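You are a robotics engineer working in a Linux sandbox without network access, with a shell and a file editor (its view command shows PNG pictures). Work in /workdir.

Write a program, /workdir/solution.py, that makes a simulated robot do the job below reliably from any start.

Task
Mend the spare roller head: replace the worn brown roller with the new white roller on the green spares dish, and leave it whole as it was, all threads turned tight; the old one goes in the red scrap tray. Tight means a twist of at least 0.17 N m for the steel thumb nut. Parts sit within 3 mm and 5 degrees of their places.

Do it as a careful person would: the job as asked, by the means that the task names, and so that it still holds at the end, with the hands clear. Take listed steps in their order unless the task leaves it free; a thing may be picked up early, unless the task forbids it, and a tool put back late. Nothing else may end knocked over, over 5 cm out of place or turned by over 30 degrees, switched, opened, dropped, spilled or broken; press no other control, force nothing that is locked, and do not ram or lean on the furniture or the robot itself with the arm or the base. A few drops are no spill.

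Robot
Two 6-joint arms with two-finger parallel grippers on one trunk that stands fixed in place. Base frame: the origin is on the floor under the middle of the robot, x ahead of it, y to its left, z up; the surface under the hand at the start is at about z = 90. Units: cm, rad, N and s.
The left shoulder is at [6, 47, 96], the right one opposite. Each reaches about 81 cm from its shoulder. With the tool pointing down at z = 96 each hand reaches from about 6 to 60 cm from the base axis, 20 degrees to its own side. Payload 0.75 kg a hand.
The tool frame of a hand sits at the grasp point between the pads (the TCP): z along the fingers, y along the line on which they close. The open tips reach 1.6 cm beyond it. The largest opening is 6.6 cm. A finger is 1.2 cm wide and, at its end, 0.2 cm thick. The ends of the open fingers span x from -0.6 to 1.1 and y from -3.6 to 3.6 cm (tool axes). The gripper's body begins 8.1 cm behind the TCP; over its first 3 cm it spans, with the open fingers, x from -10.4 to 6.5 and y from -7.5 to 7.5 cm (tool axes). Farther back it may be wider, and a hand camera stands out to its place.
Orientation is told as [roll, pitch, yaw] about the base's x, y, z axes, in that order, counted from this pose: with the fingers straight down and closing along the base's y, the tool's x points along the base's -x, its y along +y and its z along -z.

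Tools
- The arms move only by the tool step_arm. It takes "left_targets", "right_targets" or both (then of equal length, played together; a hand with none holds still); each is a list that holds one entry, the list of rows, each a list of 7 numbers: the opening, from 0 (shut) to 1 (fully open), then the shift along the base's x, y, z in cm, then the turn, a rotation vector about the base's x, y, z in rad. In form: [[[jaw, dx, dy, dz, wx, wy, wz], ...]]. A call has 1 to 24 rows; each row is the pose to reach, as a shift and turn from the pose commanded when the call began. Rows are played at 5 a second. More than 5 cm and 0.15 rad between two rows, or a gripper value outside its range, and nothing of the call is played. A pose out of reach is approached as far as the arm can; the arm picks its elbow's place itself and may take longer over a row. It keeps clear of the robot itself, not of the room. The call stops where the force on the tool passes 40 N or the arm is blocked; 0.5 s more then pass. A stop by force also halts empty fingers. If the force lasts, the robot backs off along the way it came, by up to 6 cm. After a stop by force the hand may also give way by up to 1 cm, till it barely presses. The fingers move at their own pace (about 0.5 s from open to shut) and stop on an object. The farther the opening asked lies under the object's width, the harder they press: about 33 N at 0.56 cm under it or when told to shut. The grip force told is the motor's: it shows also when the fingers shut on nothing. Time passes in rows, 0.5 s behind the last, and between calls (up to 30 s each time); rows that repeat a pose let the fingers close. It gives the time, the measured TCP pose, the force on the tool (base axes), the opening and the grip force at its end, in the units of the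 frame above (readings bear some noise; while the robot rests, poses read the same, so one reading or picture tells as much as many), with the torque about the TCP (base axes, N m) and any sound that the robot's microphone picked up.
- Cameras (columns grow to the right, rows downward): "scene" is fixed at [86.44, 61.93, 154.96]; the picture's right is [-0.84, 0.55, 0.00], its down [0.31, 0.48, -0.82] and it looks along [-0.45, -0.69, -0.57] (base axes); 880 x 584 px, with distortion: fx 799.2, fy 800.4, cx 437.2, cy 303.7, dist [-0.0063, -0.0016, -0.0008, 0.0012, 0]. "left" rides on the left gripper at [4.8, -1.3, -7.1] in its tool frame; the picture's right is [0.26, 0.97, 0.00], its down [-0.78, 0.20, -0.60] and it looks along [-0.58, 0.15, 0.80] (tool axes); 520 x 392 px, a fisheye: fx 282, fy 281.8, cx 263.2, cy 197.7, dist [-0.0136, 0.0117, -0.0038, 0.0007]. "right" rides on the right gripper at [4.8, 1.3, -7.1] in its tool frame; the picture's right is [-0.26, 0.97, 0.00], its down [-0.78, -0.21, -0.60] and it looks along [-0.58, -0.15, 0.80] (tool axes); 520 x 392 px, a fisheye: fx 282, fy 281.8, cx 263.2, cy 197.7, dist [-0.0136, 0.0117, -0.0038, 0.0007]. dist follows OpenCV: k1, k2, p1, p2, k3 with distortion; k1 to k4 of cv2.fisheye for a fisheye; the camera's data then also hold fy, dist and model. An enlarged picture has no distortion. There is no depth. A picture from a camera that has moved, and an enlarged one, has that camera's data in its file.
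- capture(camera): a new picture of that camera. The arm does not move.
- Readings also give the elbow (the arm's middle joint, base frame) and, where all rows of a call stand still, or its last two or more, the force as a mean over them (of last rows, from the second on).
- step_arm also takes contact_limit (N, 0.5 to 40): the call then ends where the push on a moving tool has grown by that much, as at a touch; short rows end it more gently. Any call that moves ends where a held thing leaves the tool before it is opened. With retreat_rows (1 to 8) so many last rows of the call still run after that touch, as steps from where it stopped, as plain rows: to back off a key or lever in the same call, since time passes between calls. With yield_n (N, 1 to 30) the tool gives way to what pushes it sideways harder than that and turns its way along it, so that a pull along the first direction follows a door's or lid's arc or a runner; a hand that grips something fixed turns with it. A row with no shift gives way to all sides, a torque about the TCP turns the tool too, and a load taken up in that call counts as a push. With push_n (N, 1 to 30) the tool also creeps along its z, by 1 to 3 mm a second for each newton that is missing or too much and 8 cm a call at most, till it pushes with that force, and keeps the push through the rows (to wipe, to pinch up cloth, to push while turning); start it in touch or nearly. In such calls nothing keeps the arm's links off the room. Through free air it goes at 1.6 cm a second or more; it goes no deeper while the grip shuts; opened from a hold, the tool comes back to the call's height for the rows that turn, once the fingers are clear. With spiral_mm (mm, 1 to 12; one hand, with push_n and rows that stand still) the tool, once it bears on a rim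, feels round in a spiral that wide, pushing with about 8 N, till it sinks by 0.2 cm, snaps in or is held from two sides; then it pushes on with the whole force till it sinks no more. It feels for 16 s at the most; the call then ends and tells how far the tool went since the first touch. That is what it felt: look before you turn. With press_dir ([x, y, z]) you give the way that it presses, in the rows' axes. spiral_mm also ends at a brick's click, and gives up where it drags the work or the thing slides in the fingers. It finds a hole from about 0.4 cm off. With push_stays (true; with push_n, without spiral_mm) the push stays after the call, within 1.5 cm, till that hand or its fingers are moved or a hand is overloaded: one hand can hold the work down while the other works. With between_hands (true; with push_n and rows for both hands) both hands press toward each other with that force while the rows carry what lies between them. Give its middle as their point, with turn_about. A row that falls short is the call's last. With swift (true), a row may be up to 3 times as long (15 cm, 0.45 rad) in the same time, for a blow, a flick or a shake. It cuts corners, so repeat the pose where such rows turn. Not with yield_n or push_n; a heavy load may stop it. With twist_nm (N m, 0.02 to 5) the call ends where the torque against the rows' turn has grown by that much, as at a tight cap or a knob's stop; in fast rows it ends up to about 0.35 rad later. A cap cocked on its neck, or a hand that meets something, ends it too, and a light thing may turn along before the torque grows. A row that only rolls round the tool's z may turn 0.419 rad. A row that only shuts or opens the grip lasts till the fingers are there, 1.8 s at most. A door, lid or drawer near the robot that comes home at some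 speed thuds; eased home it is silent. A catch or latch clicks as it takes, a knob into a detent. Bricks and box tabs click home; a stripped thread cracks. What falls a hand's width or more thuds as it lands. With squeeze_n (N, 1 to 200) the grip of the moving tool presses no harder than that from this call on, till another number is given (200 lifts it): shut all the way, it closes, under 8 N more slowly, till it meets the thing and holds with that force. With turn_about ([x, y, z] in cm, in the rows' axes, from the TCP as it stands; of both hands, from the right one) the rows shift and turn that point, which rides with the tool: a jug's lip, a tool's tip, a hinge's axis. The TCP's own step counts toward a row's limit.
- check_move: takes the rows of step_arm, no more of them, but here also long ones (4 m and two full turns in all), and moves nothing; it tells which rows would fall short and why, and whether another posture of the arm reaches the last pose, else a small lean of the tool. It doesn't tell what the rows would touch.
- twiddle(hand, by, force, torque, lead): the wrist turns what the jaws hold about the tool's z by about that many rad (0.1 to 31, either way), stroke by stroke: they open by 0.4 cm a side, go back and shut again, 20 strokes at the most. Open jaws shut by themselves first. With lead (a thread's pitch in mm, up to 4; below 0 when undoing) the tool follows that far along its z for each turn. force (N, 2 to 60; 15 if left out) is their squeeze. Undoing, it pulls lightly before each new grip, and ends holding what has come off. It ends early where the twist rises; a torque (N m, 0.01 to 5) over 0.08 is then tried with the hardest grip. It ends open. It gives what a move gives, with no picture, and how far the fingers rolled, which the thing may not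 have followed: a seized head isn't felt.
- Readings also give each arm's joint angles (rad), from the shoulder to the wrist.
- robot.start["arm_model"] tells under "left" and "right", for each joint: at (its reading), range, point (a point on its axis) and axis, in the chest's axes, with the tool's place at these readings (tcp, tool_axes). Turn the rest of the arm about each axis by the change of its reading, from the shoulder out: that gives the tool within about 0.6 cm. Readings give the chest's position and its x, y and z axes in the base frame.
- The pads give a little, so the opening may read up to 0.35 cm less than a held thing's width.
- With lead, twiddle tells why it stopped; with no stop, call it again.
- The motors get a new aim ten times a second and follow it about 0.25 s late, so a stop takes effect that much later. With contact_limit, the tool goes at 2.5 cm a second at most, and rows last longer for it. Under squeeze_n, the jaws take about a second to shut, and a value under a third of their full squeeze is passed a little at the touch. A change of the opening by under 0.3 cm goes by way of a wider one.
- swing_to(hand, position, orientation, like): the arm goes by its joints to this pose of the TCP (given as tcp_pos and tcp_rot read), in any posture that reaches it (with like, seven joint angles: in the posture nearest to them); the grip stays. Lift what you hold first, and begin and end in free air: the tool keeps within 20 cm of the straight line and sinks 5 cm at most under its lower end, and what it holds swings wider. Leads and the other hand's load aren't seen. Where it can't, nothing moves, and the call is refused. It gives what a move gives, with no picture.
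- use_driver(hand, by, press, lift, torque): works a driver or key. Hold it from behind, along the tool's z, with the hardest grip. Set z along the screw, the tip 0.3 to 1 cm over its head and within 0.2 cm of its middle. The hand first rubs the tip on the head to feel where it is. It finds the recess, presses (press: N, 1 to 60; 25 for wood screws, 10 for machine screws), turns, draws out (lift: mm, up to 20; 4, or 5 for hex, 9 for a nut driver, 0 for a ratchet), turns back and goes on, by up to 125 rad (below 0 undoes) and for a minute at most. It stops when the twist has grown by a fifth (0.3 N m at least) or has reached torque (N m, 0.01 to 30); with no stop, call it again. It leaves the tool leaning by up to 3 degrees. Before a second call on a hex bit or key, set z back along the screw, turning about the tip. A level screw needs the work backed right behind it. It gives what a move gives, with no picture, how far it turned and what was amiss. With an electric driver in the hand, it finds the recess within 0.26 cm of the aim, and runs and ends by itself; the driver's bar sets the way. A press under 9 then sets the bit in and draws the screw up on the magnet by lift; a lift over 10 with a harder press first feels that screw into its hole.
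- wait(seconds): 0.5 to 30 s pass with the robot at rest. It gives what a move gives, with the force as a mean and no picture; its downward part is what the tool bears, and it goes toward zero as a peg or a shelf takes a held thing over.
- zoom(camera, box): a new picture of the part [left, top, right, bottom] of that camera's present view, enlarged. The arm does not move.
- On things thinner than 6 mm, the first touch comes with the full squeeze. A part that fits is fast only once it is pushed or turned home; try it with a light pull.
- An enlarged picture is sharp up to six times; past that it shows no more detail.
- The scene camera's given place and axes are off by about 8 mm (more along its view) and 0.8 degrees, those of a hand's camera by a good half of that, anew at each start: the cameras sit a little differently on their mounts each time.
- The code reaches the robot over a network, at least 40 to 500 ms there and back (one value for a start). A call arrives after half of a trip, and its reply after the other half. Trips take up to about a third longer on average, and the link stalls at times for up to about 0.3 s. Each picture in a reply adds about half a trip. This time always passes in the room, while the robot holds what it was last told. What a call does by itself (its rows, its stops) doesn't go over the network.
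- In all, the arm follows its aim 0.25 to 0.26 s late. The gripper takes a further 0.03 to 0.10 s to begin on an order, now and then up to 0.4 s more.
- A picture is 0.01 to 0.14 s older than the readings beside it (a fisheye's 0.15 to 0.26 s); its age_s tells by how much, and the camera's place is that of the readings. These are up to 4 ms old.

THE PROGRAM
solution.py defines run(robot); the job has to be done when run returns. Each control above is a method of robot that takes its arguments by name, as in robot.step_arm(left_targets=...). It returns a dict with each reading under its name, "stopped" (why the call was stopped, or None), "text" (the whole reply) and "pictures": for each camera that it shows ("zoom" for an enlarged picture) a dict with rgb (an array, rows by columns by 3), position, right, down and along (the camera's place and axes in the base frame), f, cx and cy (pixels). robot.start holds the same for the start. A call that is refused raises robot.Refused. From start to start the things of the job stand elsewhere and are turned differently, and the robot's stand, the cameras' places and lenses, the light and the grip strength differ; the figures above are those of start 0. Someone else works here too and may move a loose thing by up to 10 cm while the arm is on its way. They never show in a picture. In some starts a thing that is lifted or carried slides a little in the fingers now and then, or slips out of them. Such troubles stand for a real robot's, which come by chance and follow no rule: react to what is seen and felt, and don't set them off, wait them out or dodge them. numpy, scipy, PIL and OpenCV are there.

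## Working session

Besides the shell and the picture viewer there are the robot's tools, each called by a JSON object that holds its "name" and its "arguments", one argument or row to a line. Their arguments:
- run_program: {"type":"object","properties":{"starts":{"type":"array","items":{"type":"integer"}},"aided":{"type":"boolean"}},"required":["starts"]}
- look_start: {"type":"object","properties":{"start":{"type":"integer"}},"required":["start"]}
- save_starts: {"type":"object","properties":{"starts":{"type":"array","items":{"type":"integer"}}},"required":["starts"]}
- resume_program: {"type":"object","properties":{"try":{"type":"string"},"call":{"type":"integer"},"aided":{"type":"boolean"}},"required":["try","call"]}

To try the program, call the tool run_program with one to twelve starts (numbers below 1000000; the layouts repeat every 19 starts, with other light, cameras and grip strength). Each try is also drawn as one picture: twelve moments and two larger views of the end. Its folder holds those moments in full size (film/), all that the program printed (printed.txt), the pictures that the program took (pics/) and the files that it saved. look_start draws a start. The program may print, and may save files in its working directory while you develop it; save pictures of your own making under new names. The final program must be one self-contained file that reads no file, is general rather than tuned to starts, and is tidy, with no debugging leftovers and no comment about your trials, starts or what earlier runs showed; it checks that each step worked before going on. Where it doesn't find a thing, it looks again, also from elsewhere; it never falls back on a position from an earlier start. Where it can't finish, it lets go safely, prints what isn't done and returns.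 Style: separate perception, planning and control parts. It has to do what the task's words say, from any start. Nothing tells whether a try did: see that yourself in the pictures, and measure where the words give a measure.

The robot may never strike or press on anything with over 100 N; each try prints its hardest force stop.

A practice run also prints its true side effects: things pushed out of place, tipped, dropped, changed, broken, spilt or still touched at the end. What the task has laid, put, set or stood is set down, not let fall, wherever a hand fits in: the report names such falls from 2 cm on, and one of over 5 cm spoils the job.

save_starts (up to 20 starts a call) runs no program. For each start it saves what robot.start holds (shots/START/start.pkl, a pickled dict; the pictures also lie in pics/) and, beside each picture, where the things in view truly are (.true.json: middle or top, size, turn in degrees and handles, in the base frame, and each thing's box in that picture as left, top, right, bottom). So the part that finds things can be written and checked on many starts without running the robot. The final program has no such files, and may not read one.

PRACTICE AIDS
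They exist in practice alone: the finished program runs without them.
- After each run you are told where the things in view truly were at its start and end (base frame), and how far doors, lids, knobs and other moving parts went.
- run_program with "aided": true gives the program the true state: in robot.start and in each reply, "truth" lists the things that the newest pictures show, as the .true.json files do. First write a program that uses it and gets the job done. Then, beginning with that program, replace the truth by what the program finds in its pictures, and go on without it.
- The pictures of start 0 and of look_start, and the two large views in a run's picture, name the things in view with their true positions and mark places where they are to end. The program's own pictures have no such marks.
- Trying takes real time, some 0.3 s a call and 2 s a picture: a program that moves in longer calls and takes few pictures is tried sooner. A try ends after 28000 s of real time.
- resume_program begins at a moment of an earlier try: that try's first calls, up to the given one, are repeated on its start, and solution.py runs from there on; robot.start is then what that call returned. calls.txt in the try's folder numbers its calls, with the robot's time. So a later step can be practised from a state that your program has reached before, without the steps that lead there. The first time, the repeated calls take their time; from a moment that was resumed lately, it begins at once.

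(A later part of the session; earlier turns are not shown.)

```bash
cd /workdir/dev; cat m20_parts.py m30_fit.py; cat x_common.py x_t.py dbg.py
```

```text
# ======================================================================================
# The things of the job. Each has its origin in the middle of its underside, z up.
# The head's x points at its raceway, its y along the line of the two studs.
# ======================================================================================

BENCH_Z = 90.0
BENCH_MIDDLE = np.array([40.0, 8.0, BENCH_Z])
STUD_Y, STUD_TOP = 5.2, 8.4
PIN_CIRCLE, PIN_TOP = 2.1, 6.3
PINS = [PIN_CIRCLE * np.array([np.cos(a), np.sin(a)]) for a in np.radians([180, 60, -60])]
ROLLER_SEAT, PLATE_SEAT, COVER_SEAT, NUT_SEAT = 3.6, 5.8, 6.5, 7.4
TRAY_FLOOR, BLOCK_TOP = 0.4, 3.0
FULL_OPENING = 6.6
PAD = np.array([0.35, 0, 1.2])  # the middle of the finger pads, in the tool's frame


def head_shape():
    solids = [slab(4.444, 6.702, 0.39, 2.906), Cylinder(0, 0, 2.893, 3.1, 3.56)]
    for y in (-STUD_Y, STUD_Y):
        solids += [Cylinder(0, y, 0.695, 2.95, COVER_SEAT), Cylinder(0, y, 0.28, COVER_SEAT, STUD_TOP, "top sides")]
    angles = np.linspace(-1.13, 1.13, 9)
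    for a, b in zip(angles, angles[1:]):
        corners = ((3.318, a), (4.191, a), (4.191, b), (3.318, b))
        solids.append(prism([(r * np.cos(t), r * np.sin(t)) for r, t in corners], 2.95, 5.145, "top foot"))
    return solids + [Cylinder(x, y, 0.22, ROLLER_SEAT, PIN_TOP, "top sides") for x, y in PINS]


def roller_shape(x=0.0, y=0.0, z=0.0):
    return [Cylinder(x, y, 0.79, z, z + 2.2), ring(x, y, 0.33, z + 2.2), ring(x, y, 0.33, z)]


def plate_shape(x=0.0, y=0.0, z=0.0):
    holes = [ring(x + dx, y + dy, 0.352, z + dz) for dx, dy in PINS for dz in (0, 0.556)]
    return [Cylinder(x, y, 2.905, z, z + 0.556), Cylinder(x, y, 0.794, z + 0.556, z + 1.915), *holes]


def cover_shape(x=0.0, y=0.0, z=0.0):
    return [slab(2.7, 6.6, z, z + 0.9, opaque=False), ring(x, y, 0.92, z + 0.9)]


def nut_shape(x=0.0, y=0.0, z=0.0):
    return [Cylinder(x, y, 0.74, z, z + 0.52, "foot sides"), Cylinder(x, y, 1.227, z + 0.52, z + 1.6),
            ring(x, y, 0.32, z + 1.6), ring(x, y, 0.32, z)]


def tray_shape():
    return [slab(3.5, 4.5, 0, 2.5, edges="top foot"), slab(3.15, 4.15, 2.4, 2.5, edges="top", opaque=False)]


def tray_walls():
    corners = np.array([(3.5, 4.5), (-3.5, 4.5), (-3.5, -4.5), (3.5, -4.5), (3.5, 4.5)])
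    return [prism([a, b, 0.9 * b, 0.9 * a], 0, 2.5) for a, b in zip(corners, corners[1:])]


def side_wall(head):
    """The hood's side wall with its socket, beyond the right end of the head, as (solids, pose)."""
    return [slab(30, 20, 0, 80)], pose((head[0] + 39, head[1] - 64, BENCH_Z))


def finger_shape(opening):
    """Both fingers in the tool's frame, with the edges that stand out in the hand camera."""
    solids = []
    for side in (-1, 1):
        def at(x, y, z):
            return x, side * (opening / 2 + y), z
        far, near, outer = at(-0.104, -0.01, 1.6), at(0.884, -0.01, 1.6), at(0.884, 0.152, 1.6)
        far_end, outer_end = at(-1.897, 0.491, -3.4), at(1.464, 1.53, -1.4)
        corners = [far, near, outer, at(-0.104, 0.152, 1.6), at(-2.614, 0.691, -5.4), at(2.237, 0.691, -5.4),
                   at(2.237, 3.367, -5.4), at(-2.614, 3.367, -5.4)]
        solids.append(Hull(corners, [(far, far_end), (far, near), (near, outer), (outer, outer_end)]))
        profile = ((2.2, -3.0), (3.3, -4.3), (3.4, -5.2), (2.6, -6.3), (2.6, -8.0), (-2.6, -8.0), (-2.6, -5.4))
        solids.append(Hull([at(x, y, z) for x, z in profile for y in (0.7, 2.9)]))
    return solids


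def hand_outline(opening):
    """Points on the outside of a hand, in the tool's frame: fingers, rail and the two cameras."""
    tips, knuckles = np.array([(-0.1, 0.15, 1.6), (0.88, 0.15, 1.6)]), np.array([(-2.6, 3.4, -5.4), (3.4, 3.4, -5.0)])
    finger = np.concatenate([tips + share * (knuckles - tips) for share in (0, 0.1, 0.2, 0.35, 0.5, 0.65, 0.8, 1)])
    finger = np.concatenate([finger, [(x, 0.7, z) for x, z in ((-1.9, -3.4), (2.2, -3.0), (-2.6, -5.4), (3.4, -5.0))]])
    finger[:, 1] += opening / 2
    rail = [(x, y, z) for x, z in ((-3.4, -11), (-3.4, -8.1), (0, -8.1), (3.4, -8.1), (3.4, -11)) for y in np.linspace(-7.5, 7.5, 9)]
    cameras = [(x, y, z) for x, z in ((6.5, -7.6), (4.8, -6.6), (-5.5, -10), (-7.5, -9.8), (-10.4, -10.8), (-10.4, -13.5))
               for y in (-2.4, 0, 2.4)]
    return np.concatenate([finger, finger * (1, -1, 1), rail, cameras])


def is_brown(colour):
    return colour is not None and colour[2] < 0.7 * colour[0] and colour[1] > 0.45 * colour[0]


def is_white(colour):
    return colour is not None and colour.min() > max(0.7 * colour.max(), 80)


def is_grey(colour):
    return colour is not None and colour.min() + 10 > 0.6 * colour.max()


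class Part:
    """A loose part: where it belongs on the head, and where it is.

    It is either `seated`, `rise` above its seat, or at `place`; `lost` tells that it has to be sought near there,
    `misses` lists where it was sought in vain, and `failed_grips` the tool's poses that did not get it.
    A grip is the height of the pads' middle over the part's underside, and the width between them;
    `grip_offsets` are the places along its y at which it may be gripped.
    `tilts` are the angles from upright at which it rests, and from `loose_tilts` it tips into one of those;
    past `most_tilt` it is not met or looks the same.
    `turn_period` is 0 if it is round; `may_be` tells whether it may have a colour; searches sample it by `grain`.
    """

    turn_period, contrast, grain, most_tilt, may_be = 0.0, 1.0, 0.1, np.pi, staticmethod(is_grey)
    grip_offsets = (0,)

    def __init__(self, x, y, seated=True):
        self.seat = pose((x, y, self.seat_z))
        self.rims = np.concatenate([points for solid in self.shape() for points, _ in solid.samples(UP, 0.1)])
        self.seated, self.rise, self.place, self.lost = seated, 0.0, None, False
        self.misses, self.failed_grips = [], []

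    def middle(self, place):
        return apply(place, UP * self.height / 2)

    def outline(self, place):
        return apply(place, self.rims)

    def lowest(self, place):
        return self.outline(place)[:, 2].min()

    def stance(self, tilt):
        """The part's pose on a level surface, tipped about its y, with its middle over the origin."""
        tipped = pose(rotation=turn((0, tilt, 0))) @ pose(-UP * self.height / 2)
        return raised(tipped, -self.lowest(tipped))

    def stances(self, tilt):
        """That pose, turned about the vertical in all ways that look different."""
        period = 2 * np.pi if np.sin(tilt) > 0.1 else self.turn_period
        return turned(self.stance(tilt), period, min(np.pi / 8, 1.0 / self.radius))

    def attitudes(self):
        """The part's poses with its middle at the origin, leaning in all ways."""
        step, centred = min(0.35, 0.42 / np.sqrt(self.radius) + 0.1), pose(-UP * self.height / 2)
        leans = [tilt * turn(UP * azimuth)[0] for tilt in np.arange(0, self.most_tilt + 0.1, step)
                 for azimuth in np.linspace(0, 2 * np.pi, int(2 * np.pi * abs(np.sin(tilt)) / step) + 1, False)]
        yaws = turned(centred, self.turn_period, 1.0 / self.radius) if self.most_tilt < 1 else [centred]
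        return [pose(rotation=turn(lean)) @ yawed for lean in leans for yawed in yaws]

    def perches(self):
        """Poses, in the head's frame, like those in which the part may have come to rest on the head."""
        return [pose(UP * height) @ attitude for height in np.arange(1.8, 9.5, 1.8) for attitude in self.attitudes()]

    def aligned(self, place, other):
        """A pose of the part that looks the same as `place` and is as near to `other` as can be."""
        if self.most_tilt < np.pi and place[:3, 2] @ (other[:3, 2] + 0.3 * UP) < 0:
            place = place @ pose(UP * self.height, TOOL_DOWN)
        angle = yaw_of(inverse(place) @ other)
        return place @ upright(0, 0, 0, angle - (wrap(angle, self.turn_period) if self.turn_period else 0))


class Nut(Part):
    name, shape = "thumb nut", staticmethod(nut_shape)
    radius, height, seat_z, entry_z = 1.25, 1.6, NUT_SEAT, STUD_TOP
    top_grip, side_grip = (0.9, 2.45), (1.06, 2.45)
    tilts, loose_tilts = (0, np.pi / 2, np.pi), (0.15, 0.3, 1.85)
    undone = 0.0  # how far it has been screwed up its stud, by the count of the wrist's turns


class Cover(Part):
    name, shape = "cover", staticmethod(cover_shape)
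    radius, height, seat_z, entry_z = 7.1, 0.9, COVER_SEAT, STUD_TOP
    top_grip, side_grip = (0.55, 5.4), (0.45, 5.4)
    tilts, loose_tilts = (0,), ()
    turn_period, contrast, grain, most_tilt = np.pi, 2.5, 0.3, 0.9
    grip_offsets = (0, -2, 2, -3.5, 3.5, -5, 5)

    def perches(self):
        return [raised(yawed, height) @ pose(rotation=turn((dip, 0, 0))) for dip in (-0.2, 0, 0.2)
                for height in np.linspace(COVER_SEAT, STUD_TOP, 3) for yawed in turned(np.eye(4), np.pi, 0.07)]


class Plate(Part):
    name, shape = "rotor plate", staticmethod(plate_shape)
    radius, height, seat_z, entry_z = 2.9, 1.9, PLATE_SEAT, PIN_TOP
    top_grip, side_grip = (1.2, 1.6), (0.3, 5.8)
    tilts, loose_tilts = (0, 2.57, np.pi), (0.5, 1.0, 1.2)
    turn_period, grain = 2 * np.pi / 3, 0.13


class Roller(Part):
    name, shape = "roller", staticmethod(roller_shape)
    radius, height, seat_z, entry_z = 0.8, 2.2, ROLLER_SEAT, PIN_TOP
    top_grip, side_grip = (1.2, 1.6), (1.1, 1.6)
    tilts, loose_tilts = (0, np.pi / 2), (0.15, 0.3)
    contrast, most_tilt, may_be = 1.5, np.pi / 2, staticmethod(is_white)


# ======================================================================================
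# Perception: pictures, and fitting a shape's edges to them
# ======================================================================================


class Picture:
    """One picture with its lens; `place` is the camera's pose as the robot reads it."""

    def __init__(self, data, contrast=1.0):
        self.rgb = np.ascontiguousarray(data["rgb"])
        self.height, self.width = self.rgb.shape[:2]
        self.focal = np.array([data["f"], data.get("fy", data["f"])], float)
        self.centre = np.array([data["cx"], data["cy"]], float) - 0.5
        self.model, self.dist = data.get("model"), data.get("dist")
        axes = Rotation.from_matrix(np.c_[data["right"], data["down"], data["along"]]).as_matrix()
        self.place = pose(data["position"], axes)
        self.tones = contrast * cv2.GaussianBlur(np.sqrt(self.rgb.astype(np.float32) + 8), (0, 0), 0.7)

    def project(self, points):
        """Pixels of points that are given in the camera's frame."""
        xy, depth = points[..., :2], points[..., 2:]
        if self.model == "fisheye":
            radius = np.linalg.norm(xy, axis=-1, keepdims=True) + 1e-12
            angle = np.arctan2(radius, depth)
            flat = xy / radius * angle * np.polyval([*self.dist[::-1], 1], np.minimum(angle, 1.4) ** 2)
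        else:
            flat = xy / np.maximum(depth, 1e-3)
            if self.model == "radial":
                k1, k2, p1, p2, k3 = self.dist
                u, v = flat[..., 0].clip(-2, 2), flat[..., 1].clip(-2, 2)
                r2 = u * u + v * v
                gain = 1 + r2 * (k1 + r2 * (k2 + r2 * k3))
                flat = np.stack([u * gain + 2 * p1 * u * v + p2 * (r2 + 2 * u * u),
                                 v * gain + p1 * (r2 + 2 * v * v) + 2 * p2 * u * v], -1)
        return flat * self.focal + self.centre

    def rays(self, pixels):
        """Unit sight lines, in the camera's frame, through pixels."""
        flat = (np.asarray(pixels, float) - self.centre) / self.focal
        if self.model != "fisheye":
            return unit(np.concatenate([flat, np.ones_like(flat[..., :1])], -1))
        bent = np.linalg.norm(flat, axis=-1, keepdims=True)
        angle = bent
        for _ in range(4):
            angle = bent / np.polyval([*self.dist[::-1], 1], angle ** 2)
        return np.concatenate([unit(flat) * np.sin(angle), np.cos(angle)], -1)

    def contains(self, pixels, border=3):
        inside = (pixels >= border).all(-1) & (pixels < np.array([self.width, self.height]) - border).all(-1)
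        if self.model == "fisheye":
            inside &= np.linalg.norm((pixels - self.centre) / self.focal, axis=-1) < 1.0
        return inside

    def sample(self, image, pixels):
        grid = pixels.astype(np.float32)
        return cv2.remap(image, grid[..., 0], grid[..., 1], cv2.INTER_LINEAR, borderMode=cv2.BORDER_REPLICATE)

    def edge_lines(self, place, points, tangents):
        """Pixels and unit normals of a body's edge points."""
        pixels = self.project(apply(place, points))
        along = unit(self.project(apply(place, points + 0.01 * tangents)) - pixels)
        return pixels, along[:, ::-1] * (1, -1)

    def edge_profiles(self, pixels, normals, reach):
        """How much of an edge lies at each step along each normal, from 0 to 1, and exactly where."""
        steps = np.arange(-reach - 2, reach + 3)
        line = pixels[:, None] + steps[None, :, None] * normals[:, None]
        along = normals[:, None, ::-1] * (1, -1)
        strips = [self.sample(self.tones, line + k * along) for k in (-1.5, 0, 1.5)]
        mean = sum(strips) / 3
        across = np.linalg.norm(mean[:, 2:] - mean[:, :-2], axis=-1) / 2
        lengthwise = np.linalg.norm(strips[2] - strips[0], axis=-1)[:, 1:-1] / 3
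        before, here, after = across[:, :-2], across[:, 1:-1], across[:, 2:]
        clean = np.maximum(here - 1.5 * lengthwise[:, 1:-1], 0)
        strength = clean ** 2 / (clean ** 2 + 0.2 ** 2) * ((here >= before) & (here > after))
        shift = (before - after) / np.minimum(2 * (before - 2 * here + after), -1e-6)
        return strength, steps[2:-2] + shift.clip(-0.5, 0.5)


class Fit:
    """A body's pose in the camera's frame; `support` is the share of its edges that was found."""

    def __init__(self, place, support, count, covariance):
        self.place, self.support, self.count, self.covariance = place, support, count, covariance
        self.merit = (support - 0.25) * count


def fit_edges(pictures, solids, place, prior, spread, others=(), reach=0.02, spacing=0.2):
    """Refine a body's pose in the camera's frame from pictures that share that frame.

    `spread` is how far the pose may lie from `prior`, as six standard deviations in the body's
    frame or as a covariance; `reach` is the angle of view within which edges are first sought.
    """
    spread = np.asarray(spread, float)
    stiffness = np.diag(spread ** -2) if spread.ndim == 1 else np.linalg.inv(spread)
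    finest = 0.8 / max(picture.focal[0] for picture in pictures)
    widths = list(np.geomspace(max(reach / 2, finest), finest, 5)) + [finest]
    for width in widths:
        points, tangents, groups = visible_edges(solids, place, others, spacing)
        targets = []
        for picture in pictures:
            pixels, normals = picture.edge_lines(place, points, tangents)
            seen = picture.contains(pixels)
            if seen.any():
                sigma = max(width * picture.focal[0], 0.8)
                profile = picture.edge_profiles(pixels[seen], normals[seen], int(2.5 * sigma + 2))
                share = 1 / np.sqrt(np.bincount(groups[seen])[groups[seen]])
                targets.append((picture, points[seen], pixels[seen], normals[seen], sigma, share, *profile))
        support = count = 0
        for _ in range(3):
            matrix, gradient = stiffness.copy(), -stiffness @ as_vector(inverse(prior) @ place)
            support = count = 0
            for picture, seen, pixels, normals, sigma, share, strength, offsets in targets:
                now = picture.project(apply(place, seen))
                moved = [picture.project(apply(place @ nudge(1e-4 * axis), seen)) for axis in np.eye(6)]
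                slope = np.stack([((m - now) * normals).sum(1) * 1e4 for m in moved], 1)
                misses = offsets - ((now - pixels) * normals).sum(1)[:, None]
                belief = strength * np.exp(-0.5 * (misses / sigma) ** 2)
                total = belief.sum(1)
                miss = (belief * misses).sum(1) / (total + 1e-9)
                weight = total / (total + 0.15) * share / sigma ** 2
                matrix += slope.T @ (slope * weight[:, None])
                gradient += slope.T @ (weight * miss)
                support += (strength * np.exp(-0.5 * (misses / (1.5 * sigma)) ** 2)).max(1).sum()
                count += len(seen)
            place = place @ nudge(np.linalg.solve(matrix, gradient))
    return Fit(place, support / max(count, 1), count, np.linalg.inv(matrix))


def edge_maps(picture, blur):
    """For each of eight directions, how near every pixel is to an edge with that normal."""
    dx, dy = (cv2.Sobel(picture.tones, cv2.CV_32F, *order) / 8 for order in ((1, 0), (0, 1)))
    xx, xy, yy = (cv2.blur((a * b).sum(-1), (3, 3)) for a, b in ((dx, dx), (dx, dy), (dy, dy)))
    maps = []
    for angle in np.arange(8) * np.pi / 8:
        c, s = np.cos(angle), np.sin(angle)
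        across, lengthwise = c * c * xx + 2 * c * s * xy + s * s * yy, s * s * xx - 2 * c * s * xy + c * c * yy
        clean = np.maximum(across - 4 * lengthwise, 0).astype(np.float32)
        maps.append(cv2.GaussianBlur(clean / (cv2.dilate(clean, np.ones((3, 3))) + 0.25 ** 2), (0, 0), blur))
    return maps


def search_edges(picture, solids, guesses, doubt, others=(), keep=6, spacing=0.35, blur=1.5, up=None, mask=1.0):
    """Slide each guessed pose over the picture, by up to `doubt` across the view; return the likeliest poses.

    With `up`, the vertical in the camera's frame, the body keeps its height; else it swings about the camera.
    Edges count only where `mask` is 1.
    """
    pad = 160
    maps = [np.pad(m * mask, pad) for m in edge_maps(picture, blur)]
    found = []
    for place in guesses:
        points, tangents, _ = visible_edges(solids, place, others, spacing)
        pixels, normals = picture.edge_lines(place, points, tangents)
        seen = picture.contains(pixels)
        if seen.sum() < 8:
            continue
        middle = apply(place, points[seen].mean(0))
        span = min(int(picture.focal[0] * doubt / np.linalg.norm(middle)) + 1, pad)
        size = 2 * span + 1
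        bins = np.round(np.arctan2(normals[seen, 1], normals[seen, 0]) * 8 / np.pi).astype(int) % 8
        score = np.zeros((size, size), np.float32)
        for (u, v), k in zip(np.round(pixels[seen]).astype(int) + pad - span, bins):
            score += maps[k][v:v + size, u:u + size]
        for _ in range(2):
            row, column = np.unravel_index(score.argmax(), score.shape)
            ray = picture.rays(picture.project(middle) + (column - span, row - span))
            if up is None:
                slide = pose(rotation=turn(np.cross(unit(middle), ray)))
            else:
                slide = pose(ray * (middle @ up) / min(ray @ up, -0.05) - middle)
            found.append((score[row, column], seen.sum(), slide @ place))
            cv2.circle(score, (int(column), int(row)), 6, 0, -1)
    usual = 0.7 * max([count for _, count, _ in found], default=0)
    best, apart = [], 0.05 if up is None else 0.6
    for _, _, place in sorted(found, key=lambda item: -item[0] / max(item[1], usual)):
        if len(best) < keep and all(np.abs(place - other).max() > apart for other in best):
            best.append(place)
    return best


# ---- dev only ----
import pickle,time,traceback
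LOG=open('log.txt','w'); np.set_printoptions(precision=3,suppress=True,linewidth=200)
T0=time.time(); LINK=[None]; TRUE={}
def say(*a):
    l=LINK[0]
    if a[0] in('STEP','SETBACK') and l:
        a=(*a,'| call',l.n,'t %.0f real %.0f'%(l.readings['time_s'],time.time()-T0)); tr()
    print(*a,file=LOG,flush=True)
def extra(r): return [l for l in r['text'].split('\n') if not l.startswith(('left','right','chest','time'))]
_call=Link.call; Link.n=0
def _counted(self,name,**a):
    LINK[0]=self
    r=_call(self,name,**a); self.n+=1
    if self.readings['time_s']>DEADLINE: raise RuntimeError('deadline')
    if r.get('truth'): TRUE['now']=(self.n,[t for t in r['truth'] if 'centre' in t and any(k in t['name'] for k in('roller','nut','cover','plate','tray'))])
    if 'sound' in r.get('text','') or 'heard' in r.get('text',''): say('   SOUND',self.n,[l[:150] for l in extra(r) if 'sound' in l or 'heard' in l])
    if r.get('stopped'): say('   STOP',self.n,r['stopped'][:150])
    return r
Link.call=_counted
def tr():
    if TRUE: say('   truth#%d'%TRUE['now'][0],' '.join('%s%s/%d/%d'%(t['name'].split()[-1] if 'brown' not in t['name'] else 'brown',tuple(t['centre']),t['yaw'],t['tilt']) for t in TRUE['now'][1]).replace(', ',','))
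class _P(pickle.Pickler):
    def persistent_id(self,o):
        if callable(o) and getattr(o,'__module__',0)==__name__ and globals().get(getattr(o,'__name__',''),0) is o: return 'C'+o.__name__
        if o is ROBOT[0]: return 'R'
class _U(pickle.Unpickler):
    def persistent_load(self,p): return ROBOT[0] if p=='R' else globals()[p[1:]]
ROBOT=[None]
def checkpoint(job,name):
    link=job.arms[0].link; ROBOT[0]=link.robot; r=link.readings
    link.readings={k:v for k,v in r.items() if k not in('pictures','truth')}
    with open('ck_%s.pkl'%name,'wb') as f: _P(f).dump(job)
def restore(robot,path):
    ROBOT[0]=robot
    job=_U(open('/workdir/runs/'+path,'rb')).load(); job.arms[0].link.readings=robot.start; LINK[0]=job.arms[0].link
    return job
RESUME=None; LAST=99; DEADLINE=1700
def run(robot):
    job,first=(restore(robot,RESUME),int(RESUME.split('_')[-1][:-4])) if RESUME else (Job(robot),0)
    LINK[0]=job.arms[0].link
    try:
        for i,(task,step) in list(enumerate(job.steps()))[first:LAST]:
            say('STEP',i,task); checkpoint(job,i)
            trouble=job.persist(step)
            if trouble: say('GAVE UP',trouble); print('gave up',i,trouble); break
        say('STEP','end'); job.finish()
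    except BaseException: say(traceback.format_exc()); print('crash')
# record the inputs of the fits for offline replay
_init=Picture.__init__
def _init2(self,data,contrast=1.0): _init(self,data,contrast); self.contrast=contrast
Picture.__init__=_init2
def _gs(self):
    d=dict(self.__dict__); d.pop('tones'); d['rgb']=cv2.imencode('.png',d['rgb'])[1]; return d
def _ss(self,d):
    self.__dict__.update(d); self.rgb=cv2.imdecode(d['rgb'],1)
    self.tones=self.contrast*cv2.GaussianBlur(np.sqrt(self.rgb.astype(np.float32)+8),(0,0),0.7)
Picture.__getstate__=_gs; Picture.__setstate__=_ss
def _vgs(self): return (self.picture,self.camera,self.others)
def _vss(self,s): self.__init__(*s)
View.__getstate__=_vgs; View.__setstate__=_vss
REC=open('fits.pkl','wb'); NREC=[0]
def _rec(f):
    def g(*a):
        r=f(*a); say('   #%d'%NREC[0],f.__name__) if r is None and f.__name__=='fit_head' else 0
        _P(REC).dump(dict(n=NREC[0],name=f.__name__,args=a,res=r,truth=TRUE.get('now'),call=LINK[0].n)); REC.flush(); NREC[0]+=1
        return r
    return g
for _n in('fit_head','fit_part','fit_on_seat','fit_load','find_tray','likely_places','likely_perches','tinted_places'): globals()[_n]=_rec(globals()[_n])
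_fh=find_head
def find_head(view,solids):
    global fit_head
    keep,fit_head=fit_head,fit_head.__closure__[0].cell_contents
    try: return _rec(_fh)(view,solids)
    finally: fit_head=keep
_say=say
def say(*a):
    if TRUE and isinstance(a[0],str):
        if a[0].startswith(('   stroke','   grip ')) or a[0]=='   grip': a=(*a,' '.join('%.1f/%d'%(t['centre'][2],t['yaw']) for t in TRUE['now'][1] if 'nut' in t['name'] and t['centre'][2]>97))
    if isinstance(a[0],str) and a[0].startswith(('   head','   seat','   part','   load','   tray','   find_head')): a=(*a,'#%d'%(NREC[0]-1))
    _say(*a)
_run=run
_restore=restore
def restore(robot,path):
    job=_restore(robot,path); arm=job.arms[0]; arm.aim_known=False; arm.aim=arm.reading; arm.jaw=0.0; job.hands[0].resting=False
    job.scene.nuts[1].lost=True; job.scene.head_touched=True
    return job
RESUME='033_start41/ck_2.pkl'
import json,glob,pickle,sys,os
def say(*a): pass
for f in sorted(glob.glob('/workdir/dev/m[0-9]*.py')): exec(compile(open(f).read(),f,'exec'))
def loadpic(path):
    d=json.load(open(path[:-4]+'.json')); d['rgb']=cv2.imread(path)[:,:,::-1]; return Picture(d)
def overlay(pic,items,scale=2,spacing=0.08):
    im=cv2.resize(pic.rgb[:,:,::-1],None,fx=scale,fy=scale,interpolation=cv2.INTER_CUBIC).copy()
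    cols=[(0,0,255),(0,255,0),(255,0,255),(255,128,0),(0,255,255)]
    for k,(solids,place,others) in enumerate(items):
        p,t,g=visible_edges(solids,place,others,spacing)
        px=pic.project(apply(place,p)); px=px[pic.contains(px,0)]
        q=np.round((px+.5)*scale-.5).astype(int)
        q=q[(q[:,0]<im.shape[1])&(q[:,1]<im.shape[0])]
        im[q[:,1],q[:,0]]=cols[k%5]
        if scale>=2:
            q=q[(q[:,0]<im.shape[1]-1)&(q[:,1]<im.shape[0]-1)]
            im[q[:,1]+1,q[:,0]]=cols[k%5]; im[q[:,1],q[:,0]+1]=cols[k%5]; im[q[:,1]+1,q[:,0]+1]=cols[k%5]
    return im
def grid(ims,n,w=None):
    if w: ims=[cv2.resize(i,(w,int(i.shape[0]*w/i.shape[1])),interpolation=cv2.INTER_AREA) for i in ims]
    W=max(i.shape[1] for i in ims); ims=list(ims)
    while len(ims)%n: ims.append(ims[0]*0)
    rows=[]
    for i in range(0,len(ims),n):
        H=max(x.shape[0] for x in ims[i:i+n])
        rows.append(np.hstack([np.pad(x,((0,H-x.shape[0]),(0,W-x.shape[1]),(0,0))) for x in ims[i:i+n]]))
    return np.vstack(rows)
np.set_printoptions(precision=3,suppress=True,linewidth=160)
def _ss(self,d):
    self.__dict__.update(d)
    if "tones" not in d: self.rgb=cv2.imdecode(d["rgb"],1); retone(self,self.contrast)
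def retone(p,c): p.tones=c*cv2.GaussianBlur(np.sqrt(p.rgb.astype(np.float32)+8),(0,0),0.7); return p
Picture.__setstate__=_ss
def _vss(self,s):
    if isinstance(s,dict): self.__dict__.update(s)
    else: self.__init__(*s)
View.__setstate__=_vss
class _U(pickle.Unpickler):
    def persistent_load(self,p): return None if p=='R' else globals()[p[1:]]
def records(run,names=None,only=None):
    f=open('/workdir/runs/%s/fits.pkl'%run,'rb')
    while True:
        try: r=_U(f).load()
        except EOFError: return
        if (names is None or r['name'] in names) and (only is None or r['n'] in only): r['run']=run; yield r
def ck(run,i): return _U(open('/workdir/runs/%s/ck_%d.pkl'%(run,i),'rb')).load()
def show(r,scale=1):
    a=r['args']; pic=a[0] if isinstance(a[0],Picture) else a[0].picture
    res=r['res']; items=[]
    if r['name']=='tinted_places': items=[(cover_shape(),inverse(a[0].camera)@p,[]) for p in res]
    elif r['name'].startswith('likely'): items=[(a[1].shape(),inverse(a[0].camera)@p,[]) for p in res]
    elif r['name']=='fit_part' and not isinstance(a[0],Picture): items=[(a[1].shape(),res.place,a[0].others)]
    elif r['name'] in('fit_part','fit_on_seat','fit_load'): items=[(a[1].shape(),res.place,a[-1])]
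    elif r['name']=='fit_head': items=[(a[1],res.place if res else a[2],a[-1])]
    elif r['name']=='find_tray' and res is not None: items=[(tray_shape(),inverse(a[0].camera)@res,a[0].others)]
    elif r['name']=='find_head' and res is not None: items=[(a[1],inverse(a[0].camera)@res,a[0].others)]
    im=overlay(pic,items,2,0.1); im=cv2.resize(im,None,fx=scale/2,fy=scale/2,interpolation=cv2.INTER_AREA)
    cv2.putText(im,'%s #%d %s %s'%(r['run'][-7:],r['n'],r['name'],'%.2f'%res.support if hasattr(res,'support') else ''),(3,14),0,0.5,(0,255,255),1); return im
def showall(specs,out='/workdir/v/a.png',n=4,w=400):
    ims=[show(r) for run,ns in specs for r in records(run,only=ns)]
    cv2.imwrite(out,grid(ims,n,w))
Part.__setstate__=lambda s,d:(s.__dict__.update(failed_grips=[]),s.__dict__.update(d),s.__dict__.update(rims=np.concatenate([p for so in s.shape() for p,_ in so.samples(UP,0.1)])))[0]
```

```bash
cd /workdir/dev; cat m60_hand.py
```

```text
# ======================================================================================
# Control: one hand's work with the parts
# ======================================================================================

NUT_PITCH, THREAD_LENGTH, NUT_LOOSE = 0.1, 0.6, 0.45
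WRIST_RANGE = 2.8
STROKE_RISE = NUT_PITCH * WRIST_RANGE / np.pi
LIGHT_SQUEEZE = 14
SEATING_TWIST = 0.12
TIGHT_READING = 0.25  # the 0.17 N m asked for, and the wrist's friction


class Hand:
    def __init__(self, link, side, scene):
        self.arm, self.scene = Arm(link, side), scene
        self.eye = Eye(self.arm, scene)
        self.resting = False

    # ---- moving and looking ----

    def go(self, target):
        """Go to a pose without touching anything; a load is carried low."""
        arm, scene, self.resting = self.arm, self.scene, False
        if not arm.aim_known:
            if arm.tool[2, 3] < SAFE_Z:
                arm.travel(overhead(arm, arm.tool), pace=1.5, free=False)
            arm.swing(arm.aim)
        error = pose_error(target, arm.tool)
        if np.linalg.norm(error[:2]) < 1.5 and np.linalg.norm(error[3:]) < 0.5:
            arm.travel(target)
        elif arm.load and not scene.head_lost and abs(twist_to(arm, target)) < MOST_TWIST:
            arm.travel(*low_route(arm, scene, target), pace=2.5)
        else:
            arm.travel(*high_route(arm, target))
        self.check_load()

    def check_load(self):
        if self.arm.has_lost_load():
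            raise Setback(f"the {self.arm.load.name} slipped out of the fingers")

    def check_hold(self):
        if not self.eye.sight_load():
            raise Setback(f"the {self.arm.load.name} does not sit well in the fingers")

    def open_if_empty(self):
        arm = self.arm
        if arm.has_lost_load():
            arm.load.lost, arm.load.place, arm.load = True, self.load_place(), None
        if not arm.load and arm.jaw == 0:
            arm.release(opening_for(arm.opening))

    def rest(self):
        arm = self.arm
        if not self.resting:
            if arm.tool[2, 3] < SAFE_Z + 5:
                self.go(within_reach(arm, raised(arm.tool, SAFE_Z + 6 - arm.tool[2, 3])))
            arm.swing(rest_pose(arm))
            self.resting = True

    def look_from(self, target):
        if not self.arm.load:
            self.arm.jaw = FULL_OPENING
        self.go(off_wall(target, self.scene.site()))

    def look_at_head(self, yaw=0.0):
        """Go where the camera sees the whole head."""
        middle = apply(self.scene.head, UP * BLOCK_TOP)
        self.look_from(viewpoint(self.arm, middle, 13, 3.5, 0.6 * bearing(self.arm, middle) + yaw))

    def calibrate(self):
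        """Find out how the camera sits on the hand, and then how the arm's readings err."""
        arm, fits = self.arm, []
        side = self.scene.head[:3, 3] * (1, 0, 1) + (2, 0.55 * arm.shoulder[1], 0)
        self.look_from(viewpoint(arm, side, 22, yaw=0.0))
        for target in backdrops(arm, self.eye.view()):
            self.look_from(target)
            fits.append(self.eye.sight_fingers())
            say('mount', arm.side, fits[-1].support, as_vector(inverse(arm.mount) @ fits[-1].place))
            if fits[-1].support > 0.92:
                break
        if not fits or best_fit(fits).support < 0.75:
            raise Setback(f"the {arm.side} camera does not make out the fingers")
        arm.mount = best_fit(fits).place
        for yaw in (0.4, 0.0):
            self.look_at_head(yaw)
            self.eye.sight_head()

    # ---- taking and putting ----

    def hover_over(self, part, goals, above):
        """Go above a part and take a close look at it; return the tool's pose to grip it in."""
        arm, scene = self.arm, self.scene
        for _ in range(4):
            expected, hold = scene.place_of(part), plan_hold(arm, scene, part, goals)
            arm.jaw = opening_for(grip_of(part, expected)[1])
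            self.go(within_reach(arm, drawn_back(expected @ inverse(hold), above)))
            if part.seated:
                self.eye.sight_head()
            elif not self.eye.sight_part(part):
                raise Setback(f"the {part.name} is not where it was")
            change = pose_error(scene.place_of(part), expected)
            if goals and abs(tilt_of(scene.place_of(part)) - tilt_of(expected)) > 0.4:
                raise Setback(f"the {part.name} has toppled")
            if np.linalg.norm(change[:3]) < 0.7 and np.linalg.norm(change[3:]) < 0.2:
                return scene.place_of(part) @ inverse(hold)
        raise Setback(f"the {part.name} does not lie still")

    def take(self, part, goals=()):
        """Pick a part up, in a way that suits one of some goals."""
        arm, scene = self.arm, self.scene
        above = part.height + 0.8 + part.radius / 3 * (not scene.stands(part))
        target = self.hover_over(part, goals, above)
        part.failed_grips.append(target)
        arm.settle(within_reach(arm, drawn_back(target, above - 0.4), LEAST_ELBOW), across=0.3, height=0.8, tries=2)
        scene.head_touched |= part.seated
        arm.travel(target, pace=1.0)
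        arm.settle(target, across=0.15)
        self.grip(part)
        if not self.lift(part):
            raise Setback(f"the {part.name} does not lift")
        part.failed_grips.clear()

    def grip(self, part):
        arm = self.arm
        arm.shut()
        say('   gripped', part.name, arm.opening, arm.value('grasp_force'))
        if abs(arm.opening - grip_of(part, self.scene.place_of(part))[1] + 0.1) > 0.3:
            part.lost = True
            raise Setback(f"the fingers missed the {part.name}")

    def lift(self, part):
        """Raise the gripped part clear of its pins or stud; if it is held back, let go and tell so."""
        arm, start, place = self.arm, self.arm.tool, self.scene.place_of(part)
        rise, was_seated = BENCH_Z + part.entry_z + 0.8 - place[2, 3] if part.seated else 1.0, part.seated
        arm.load, arm.hold, arm.held_width = part, inverse(start) @ place, arm.opening
        part.seated, part.place, part.misses = False, None, []
        if isinstance(part, Cover):
            arm.hold[1, 3] = 0
        asked = risen = 0.0
        while risen < rise - 0.4:
            asked = min(asked + 1.4, max(rise + 0.3, asked + 0.5))
            arm.travel(within_reach(arm, raised(start, asked), LEAST_ELBOW), pace=0.5, free=False)
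            say('   lifted', (arm.tool - start)[:3, 3], 'of %.2f' % rise, arm.value('contact_force'), arm.opening)
            self.check_load()
            risen = arm.tool[2, 3] - start[2, 3]
            if asked - risen > (0.7 if arm.value("contact_force")[2] < -12 else 1.8):
                arm.travel(start, pace=0.5, free=False)
                arm.load, part.seated, part.place = None, was_seated, place
                arm.release(opening_for(arm.opening))
                return False
        part.rise = 0.0
        self.check_hold()
        return True

    def load_place(self):
        return self.arm.tool @ self.arm.hold

    def choose(self, goals):
        """The place, of some goals, that suits the way the load is held."""
        arm = self.arm
        cost, place = plan_release(arm, self.scene.obstacles(arm.load), arm.load, arm.hold, opening_for(arm.opening), goals)
        say('   release cost %.2f roll %.2f tilt %.2f' % (cost, roll_of(arm, place @ inverse(arm.hold)), tilt_of(place)))
        return place

    def tool_for(self, place, height=0.0):
        """The tool's pose that holds the load at some height above a place."""
        return within_reach(self.arm, raised(place, height) @ inverse(self.arm.hold), LEAST_ELBOW)

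    def bear_down(self):
        """Lower the load until it stands on something."""
        for _ in range(7):
            went = self.arm.press(self.arm.hold[:3, 3], 0.6)
            say('   went %.2f' % went)
            self.check_load()
            if went < 0.2:
                return
        raise Setback(f"nothing bears the {self.arm.load.name}")

    def let_go(self):
        arm, part, seen = self.arm, self.arm.load, self.load_place()
        arm.load, part.place = None, levelled(seen) if tilt_of(seen) < 0.6 else seen
        arm.release(min(arm.opening + 1.3, FULL_OPENING))
        arm.travel(within_reach(arm, raised(arm.tool, part.height + 1.0)), pace=1.0)

    def bring_over(self, point, height):
        """Carry the load to some height above a point; return the pose that it is to have on that point."""
        part = self.arm.load
        place = self.choose(rest_goals(self.arm, part, point, part.tilts + part.loose_tilts))
        self.go(self.tool_for(place, height))
        return place

    def set_down(self, place):
        arm, part = self.arm, self.arm.load
        self.eye.sight_load()
        arm.travel(self.tool_for(place, 0.3), pace=0.8)
        self.bear_down()
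        say('   down', pose_error(self.load_place(), place))
        if self.load_place()[2, 3] > place[2, 3] + 0.7:
            self.scene.bare &= distance_to(place[:3, 3]) > 2
            raise Setback(f"something is under the {part.name}")
        self.let_go()
        if not self.eye.sight_part(part):
            raise Setback(f"the {part.name} did not stay where it was put")

    def park(self, spot=None):
        """Put the load down on a free place of the bench: the one given, or one nearby."""
        arm, part = self.arm, self.arm.load
        spot = parking_spot(arm, self.scene) if spot is None else spot
        place = self.bring_over(spot, CARRY_HEIGHT)
        if self.eye.vivid_share(spot, part.radius + 1.0) > 0.2:
            raise Setback(f"the place for the {part.name} is taken")
        self.set_down(place)

    def put_in_tray(self):
        floor = apply(self.scene.tray, UP * TRAY_FLOOR)
        place = self.bring_over(floor, 3.6)
        if self.eye.vivid_share(floor, 3.0) < 0.75:
            raise Setback("the scrap tray is not where it was")
        self.set_down(place)

    def slip_on(self):
        """Find the pins or studs with the load's holes."""
        arm, scene, part = self.arm, self.scene, self.arm.load
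        on_head = inverse(scene.head) @ raised(self.choose(seat_goals(scene, part)), part.entry_z - part.seat_z)
        for attempt in range(6):
            if attempt % 2 == 0:
                self.go(self.tool_for(scene.head @ on_head, 1.2))
                self.eye.sight_head()
                self.check_hold()
            entry, point = scene.head @ on_head, arm.hold[:3, 3]
            scene.head_touched = True
            arm.settle(self.tool_for(entry, 0.3), point, across=0.08, height=0.15, yaw=0.008)
            say('   hover', as_vector(inverse(entry) @ self.load_place()))
            arm.feel_around(point, entry[:3, 3] - UP * 0.4, 0.3 + 0.04 * attempt)
            say('   felt ', as_vector(inverse(entry) @ self.load_place()))
            self.check_load()
            if self.load_place()[2, 3] < entry[2, 3] - 0.2:
                return
            arm.steer(arm.fine_change(UP * 0.4, point), free=False)
        raise Setback(f"the {part.name} does not go on")

    def gap(self):
        return self.load_place()[2, 3] - BENCH_Z - self.arm.load.seat_z

    def fit_on(self):
        """Put the load on its pins or studs, and all the way down."""
        arm, part = self.arm, self.arm.load
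        self.slip_on()
        for _ in range(5):
            point, gap = arm.hold[:3, 3], self.gap()
            say('   gap %.2f' % gap, arm.value('contact_force'))
            if gap < 0.15:
                break
            arm.travel(raised(arm.tool, -min(gap, 1.0)), pace=0.4, free=False)
            if self.gap() > max(gap - 0.4, 0.15):
                arm.feel_around(point, apply(arm.tool, point) - UP * 0.5, 0.35)
        self.bear_down()
        self.eye.sight_load()
        say('   gap %.2f' % self.gap())
        if self.gap() > 0.3:
            raise Setback(f"the {part.name} does not go all the way down")
        self.let_go()
        part.seated = True

    # ---- thumb nuts ----

    def nut_pose(self, nut, higher=0.0):
        """The tool on a nut's axis, leaning no more than the arm needs."""
        seat = (self.scene.head @ nut.seat)[:3, 3]
        lean = lean_for(self.arm, seat + UP * (nut.entry_z - nut.seat_z + nut.top_grip[0] + PAD[2]), NUT_ELBOW)
        return hand_pose(self.arm, seat + UP * (nut.rise + nut.top_grip[0] + 0.5 * lean + higher), lean, PAD)

    def look_at_nut(self, nut):
        self.arm.jaw = opening_for(nut.top_grip[1])
        self.go(within_reach(self.arm, self.nut_pose(nut, 2.3)))
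        if not self.eye.sight_seat(nut):
            nut.seated, nut.lost, nut.place = False, True, self.scene.head @ nut.seat
            raise Setback("a thumb nut is not on its stud")

    def reach_for_nut(self, nut):
        self.arm.settle(within_reach(self.arm, self.nut_pose(nut, 1.9), LEAST_ELBOW), across=0.3, height=0.8, tries=2)
        self.scene.head_touched = True
        self.arm.travel(self.nut_pose(nut), pace=1.0)
        self.arm.settle(self.nut_pose(nut), across=0.15)

    def as_rolled(self, target):
        """A pose turned about the pads' middle to where the wrist is rolled now."""
        return target @ pose(PAD) @ upright(0, 0, 0, yaw_of(inverse(target) @ self.arm.tool)) @ pose(-PAD)

    def wind_back(self, nut, wrist):
        """Open, and roll the wrist to an angle while the tool comes back onto the nut's axis."""
        arm, target = self.arm, self.nut_pose(nut)
        rest, command = arm.aim_for(np.zeros(6)), arm.command_for(arm.correction(self.as_rolled(target), PAD))
        aims = [rest] * 3 + course(rest, arm.reading_at(command), 2.0) + arm.rolled(command, wrist - arm.joints[5])
        arm.move(aims, [arm.jaw] + [4.4] * (len(aims) - 1))
        arm.settle(self.as_rolled(target), across=0.2, height=0.22, yaw=1.0, tries=3)

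    def stroke(self, nut, angle, bias, squeeze, twist=None, step=ROLL_STEP):
        """Grip a nut and roll the wrist, pulling up by `bias`; tell whether the twist rose to the one given."""
        arm = self.arm
        command = arm.command_for(np.zeros(6)) + arm.fine_change(UP * bias)
        aims = arm.rolled(command, angle, step)
        arm.move([arm.aim, arm.reading_at(command)], [0.0, 0.0], squeeze_n=squeeze)
        if abs(arm.opening - nut.top_grip[1]) > 0.4:
            raise Setback("the fingers missed a thumb nut")
        before, limit = arm.joints[5], {"twist_nm": twist} if twist else {}
        say('   grip', pose_error(arm.tool @ pose(PAD), self.nut_pose(nut) @ pose(PAD))[:3], arm.opening, arm.value('torque'))
        stopped = arm.send(aims, **limit)
        say('   stroke %.2f' % (arm.joints[5] - before), pose_error(arm.tool @ pose(PAD), self.nut_pose(nut) @ pose(PAD))[:3], arm.opening, arm.value('contact_force'), arm.value('torque'), stopped and stopped[:100])
        travel = NUT_PITCH * (arm.joints[5] - before) / (2 * np.pi)
        nut.rise, nut.undone = np.clip(np.array([nut.rise, nut.undone]) + travel, 0, THREAD_LENGTH)
        if stopped and not (twist and "torque" in stopped):
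            raise Setback(f"the {arm.side} arm was {stopped}")
        return bool(stopped)

    def lift_nut(self, nut):
        if abs(self.arm.joints[5]) > 0.5:
            self.wind_back(nut, 0.0)
        self.grip(nut)
        return self.lift(nut)

    def unscrew(self, nut):
        """Undo a nut until it lifts off its stud: with the hardest grip while it resists, else fast and lightly."""
        self.look_at_nut(nut)
        self.reach_for_nut(nut)
        if nut.rise > NUT_LOOSE and self.lift_nut(nut):
            return
        strokes, resists = (THREAD_LENGTH - max(nut.rise - 0.2, 0)) / STROKE_RISE, True
        for _ in range(16):
            self.wind_back(nut, -WRIST_RANGE)
            if resists:
                self.stroke(nut, 0.6, 0.0, FULL_SQUEEZE)
            last, bias = strokes <= 0, 0.1 if nut.rise < 0.35 else -0.2
            angle = (0 if last else WRIST_RANGE) - self.arm.joints[5]
            resists = self.stroke(nut, angle, bias, LIGHT_SQUEEZE, SEATING_TWIST)
            strokes -= not resists
            if (last or (resists and nut.rise > NUT_LOOSE)) and self.lift_nut(nut):
                return
        raise Setback("a thumb nut does not come off")

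    def start_thread(self):
        """Put the nut in the fingers on its stud and give it its first turn."""
        arm, nut = self.arm, self.arm.load
        self.slip_on()
        arm.press(arm.hold[:3, 3], 0.4)
        say('   on stud %.2f' % self.gap())
        arm.load, nut.seated, nut.rise, nut.undone = None, True, THREAD_LENGTH, THREAD_LENGTH
        self.stroke(nut, -WRIST_RANGE - arm.joints[5], -0.6, LIGHT_SQUEEZE)
        self.wind_back(nut, 0.0)

    def run_down(self, nut):
        """Turn a nut until it resists, at first fast and lightly, then slowly and firmly; tell whether it does."""
        self.look_at_nut(nut)
        self.reach_for_nut(nut)
        while min(nut.undone, nut.rise + 0.15) > 2 * STROKE_RISE:
            self.wind_back(nut, WRIST_RANGE)
            if self.stroke(nut, -2 * WRIST_RANGE, -0.2, LIGHT_SQUEEZE, SEATING_TWIST):
                break
        for _ in range(6):
            self.wind_back(nut, 1.75)
            resists = self.stroke(nut, -3.5, -0.1, FULL_SQUEEZE, SEATING_TWIST, 0.148)
            if resists:
                break
        self.wind_back(nut, 0.0)
        return resists

    def tighten(self, nut):
        """Give a seated nut short turns with the hardest grip; tell whether the twist rose far enough.

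        The twist rises and falls as the pads slip over the nut's ridges, so the turns differ in length.
        """
        arm, nut.rise = self.arm, 0.0
        self.reach_for_nut(nut)
        for angle in (0.39, 0.26, 0.52, 0.13, 0.33):
            self.stroke(nut, -angle, 0.0, FULL_SQUEEZE, step=0.1)
            twist = -arm.value("torque") @ arm.tool[:3, 2]
            say('   twist %.3f' % twist)
            self.wind_back(nut, 0.0)
            if twist > TIGHT_READING:
                return True
        return False
```

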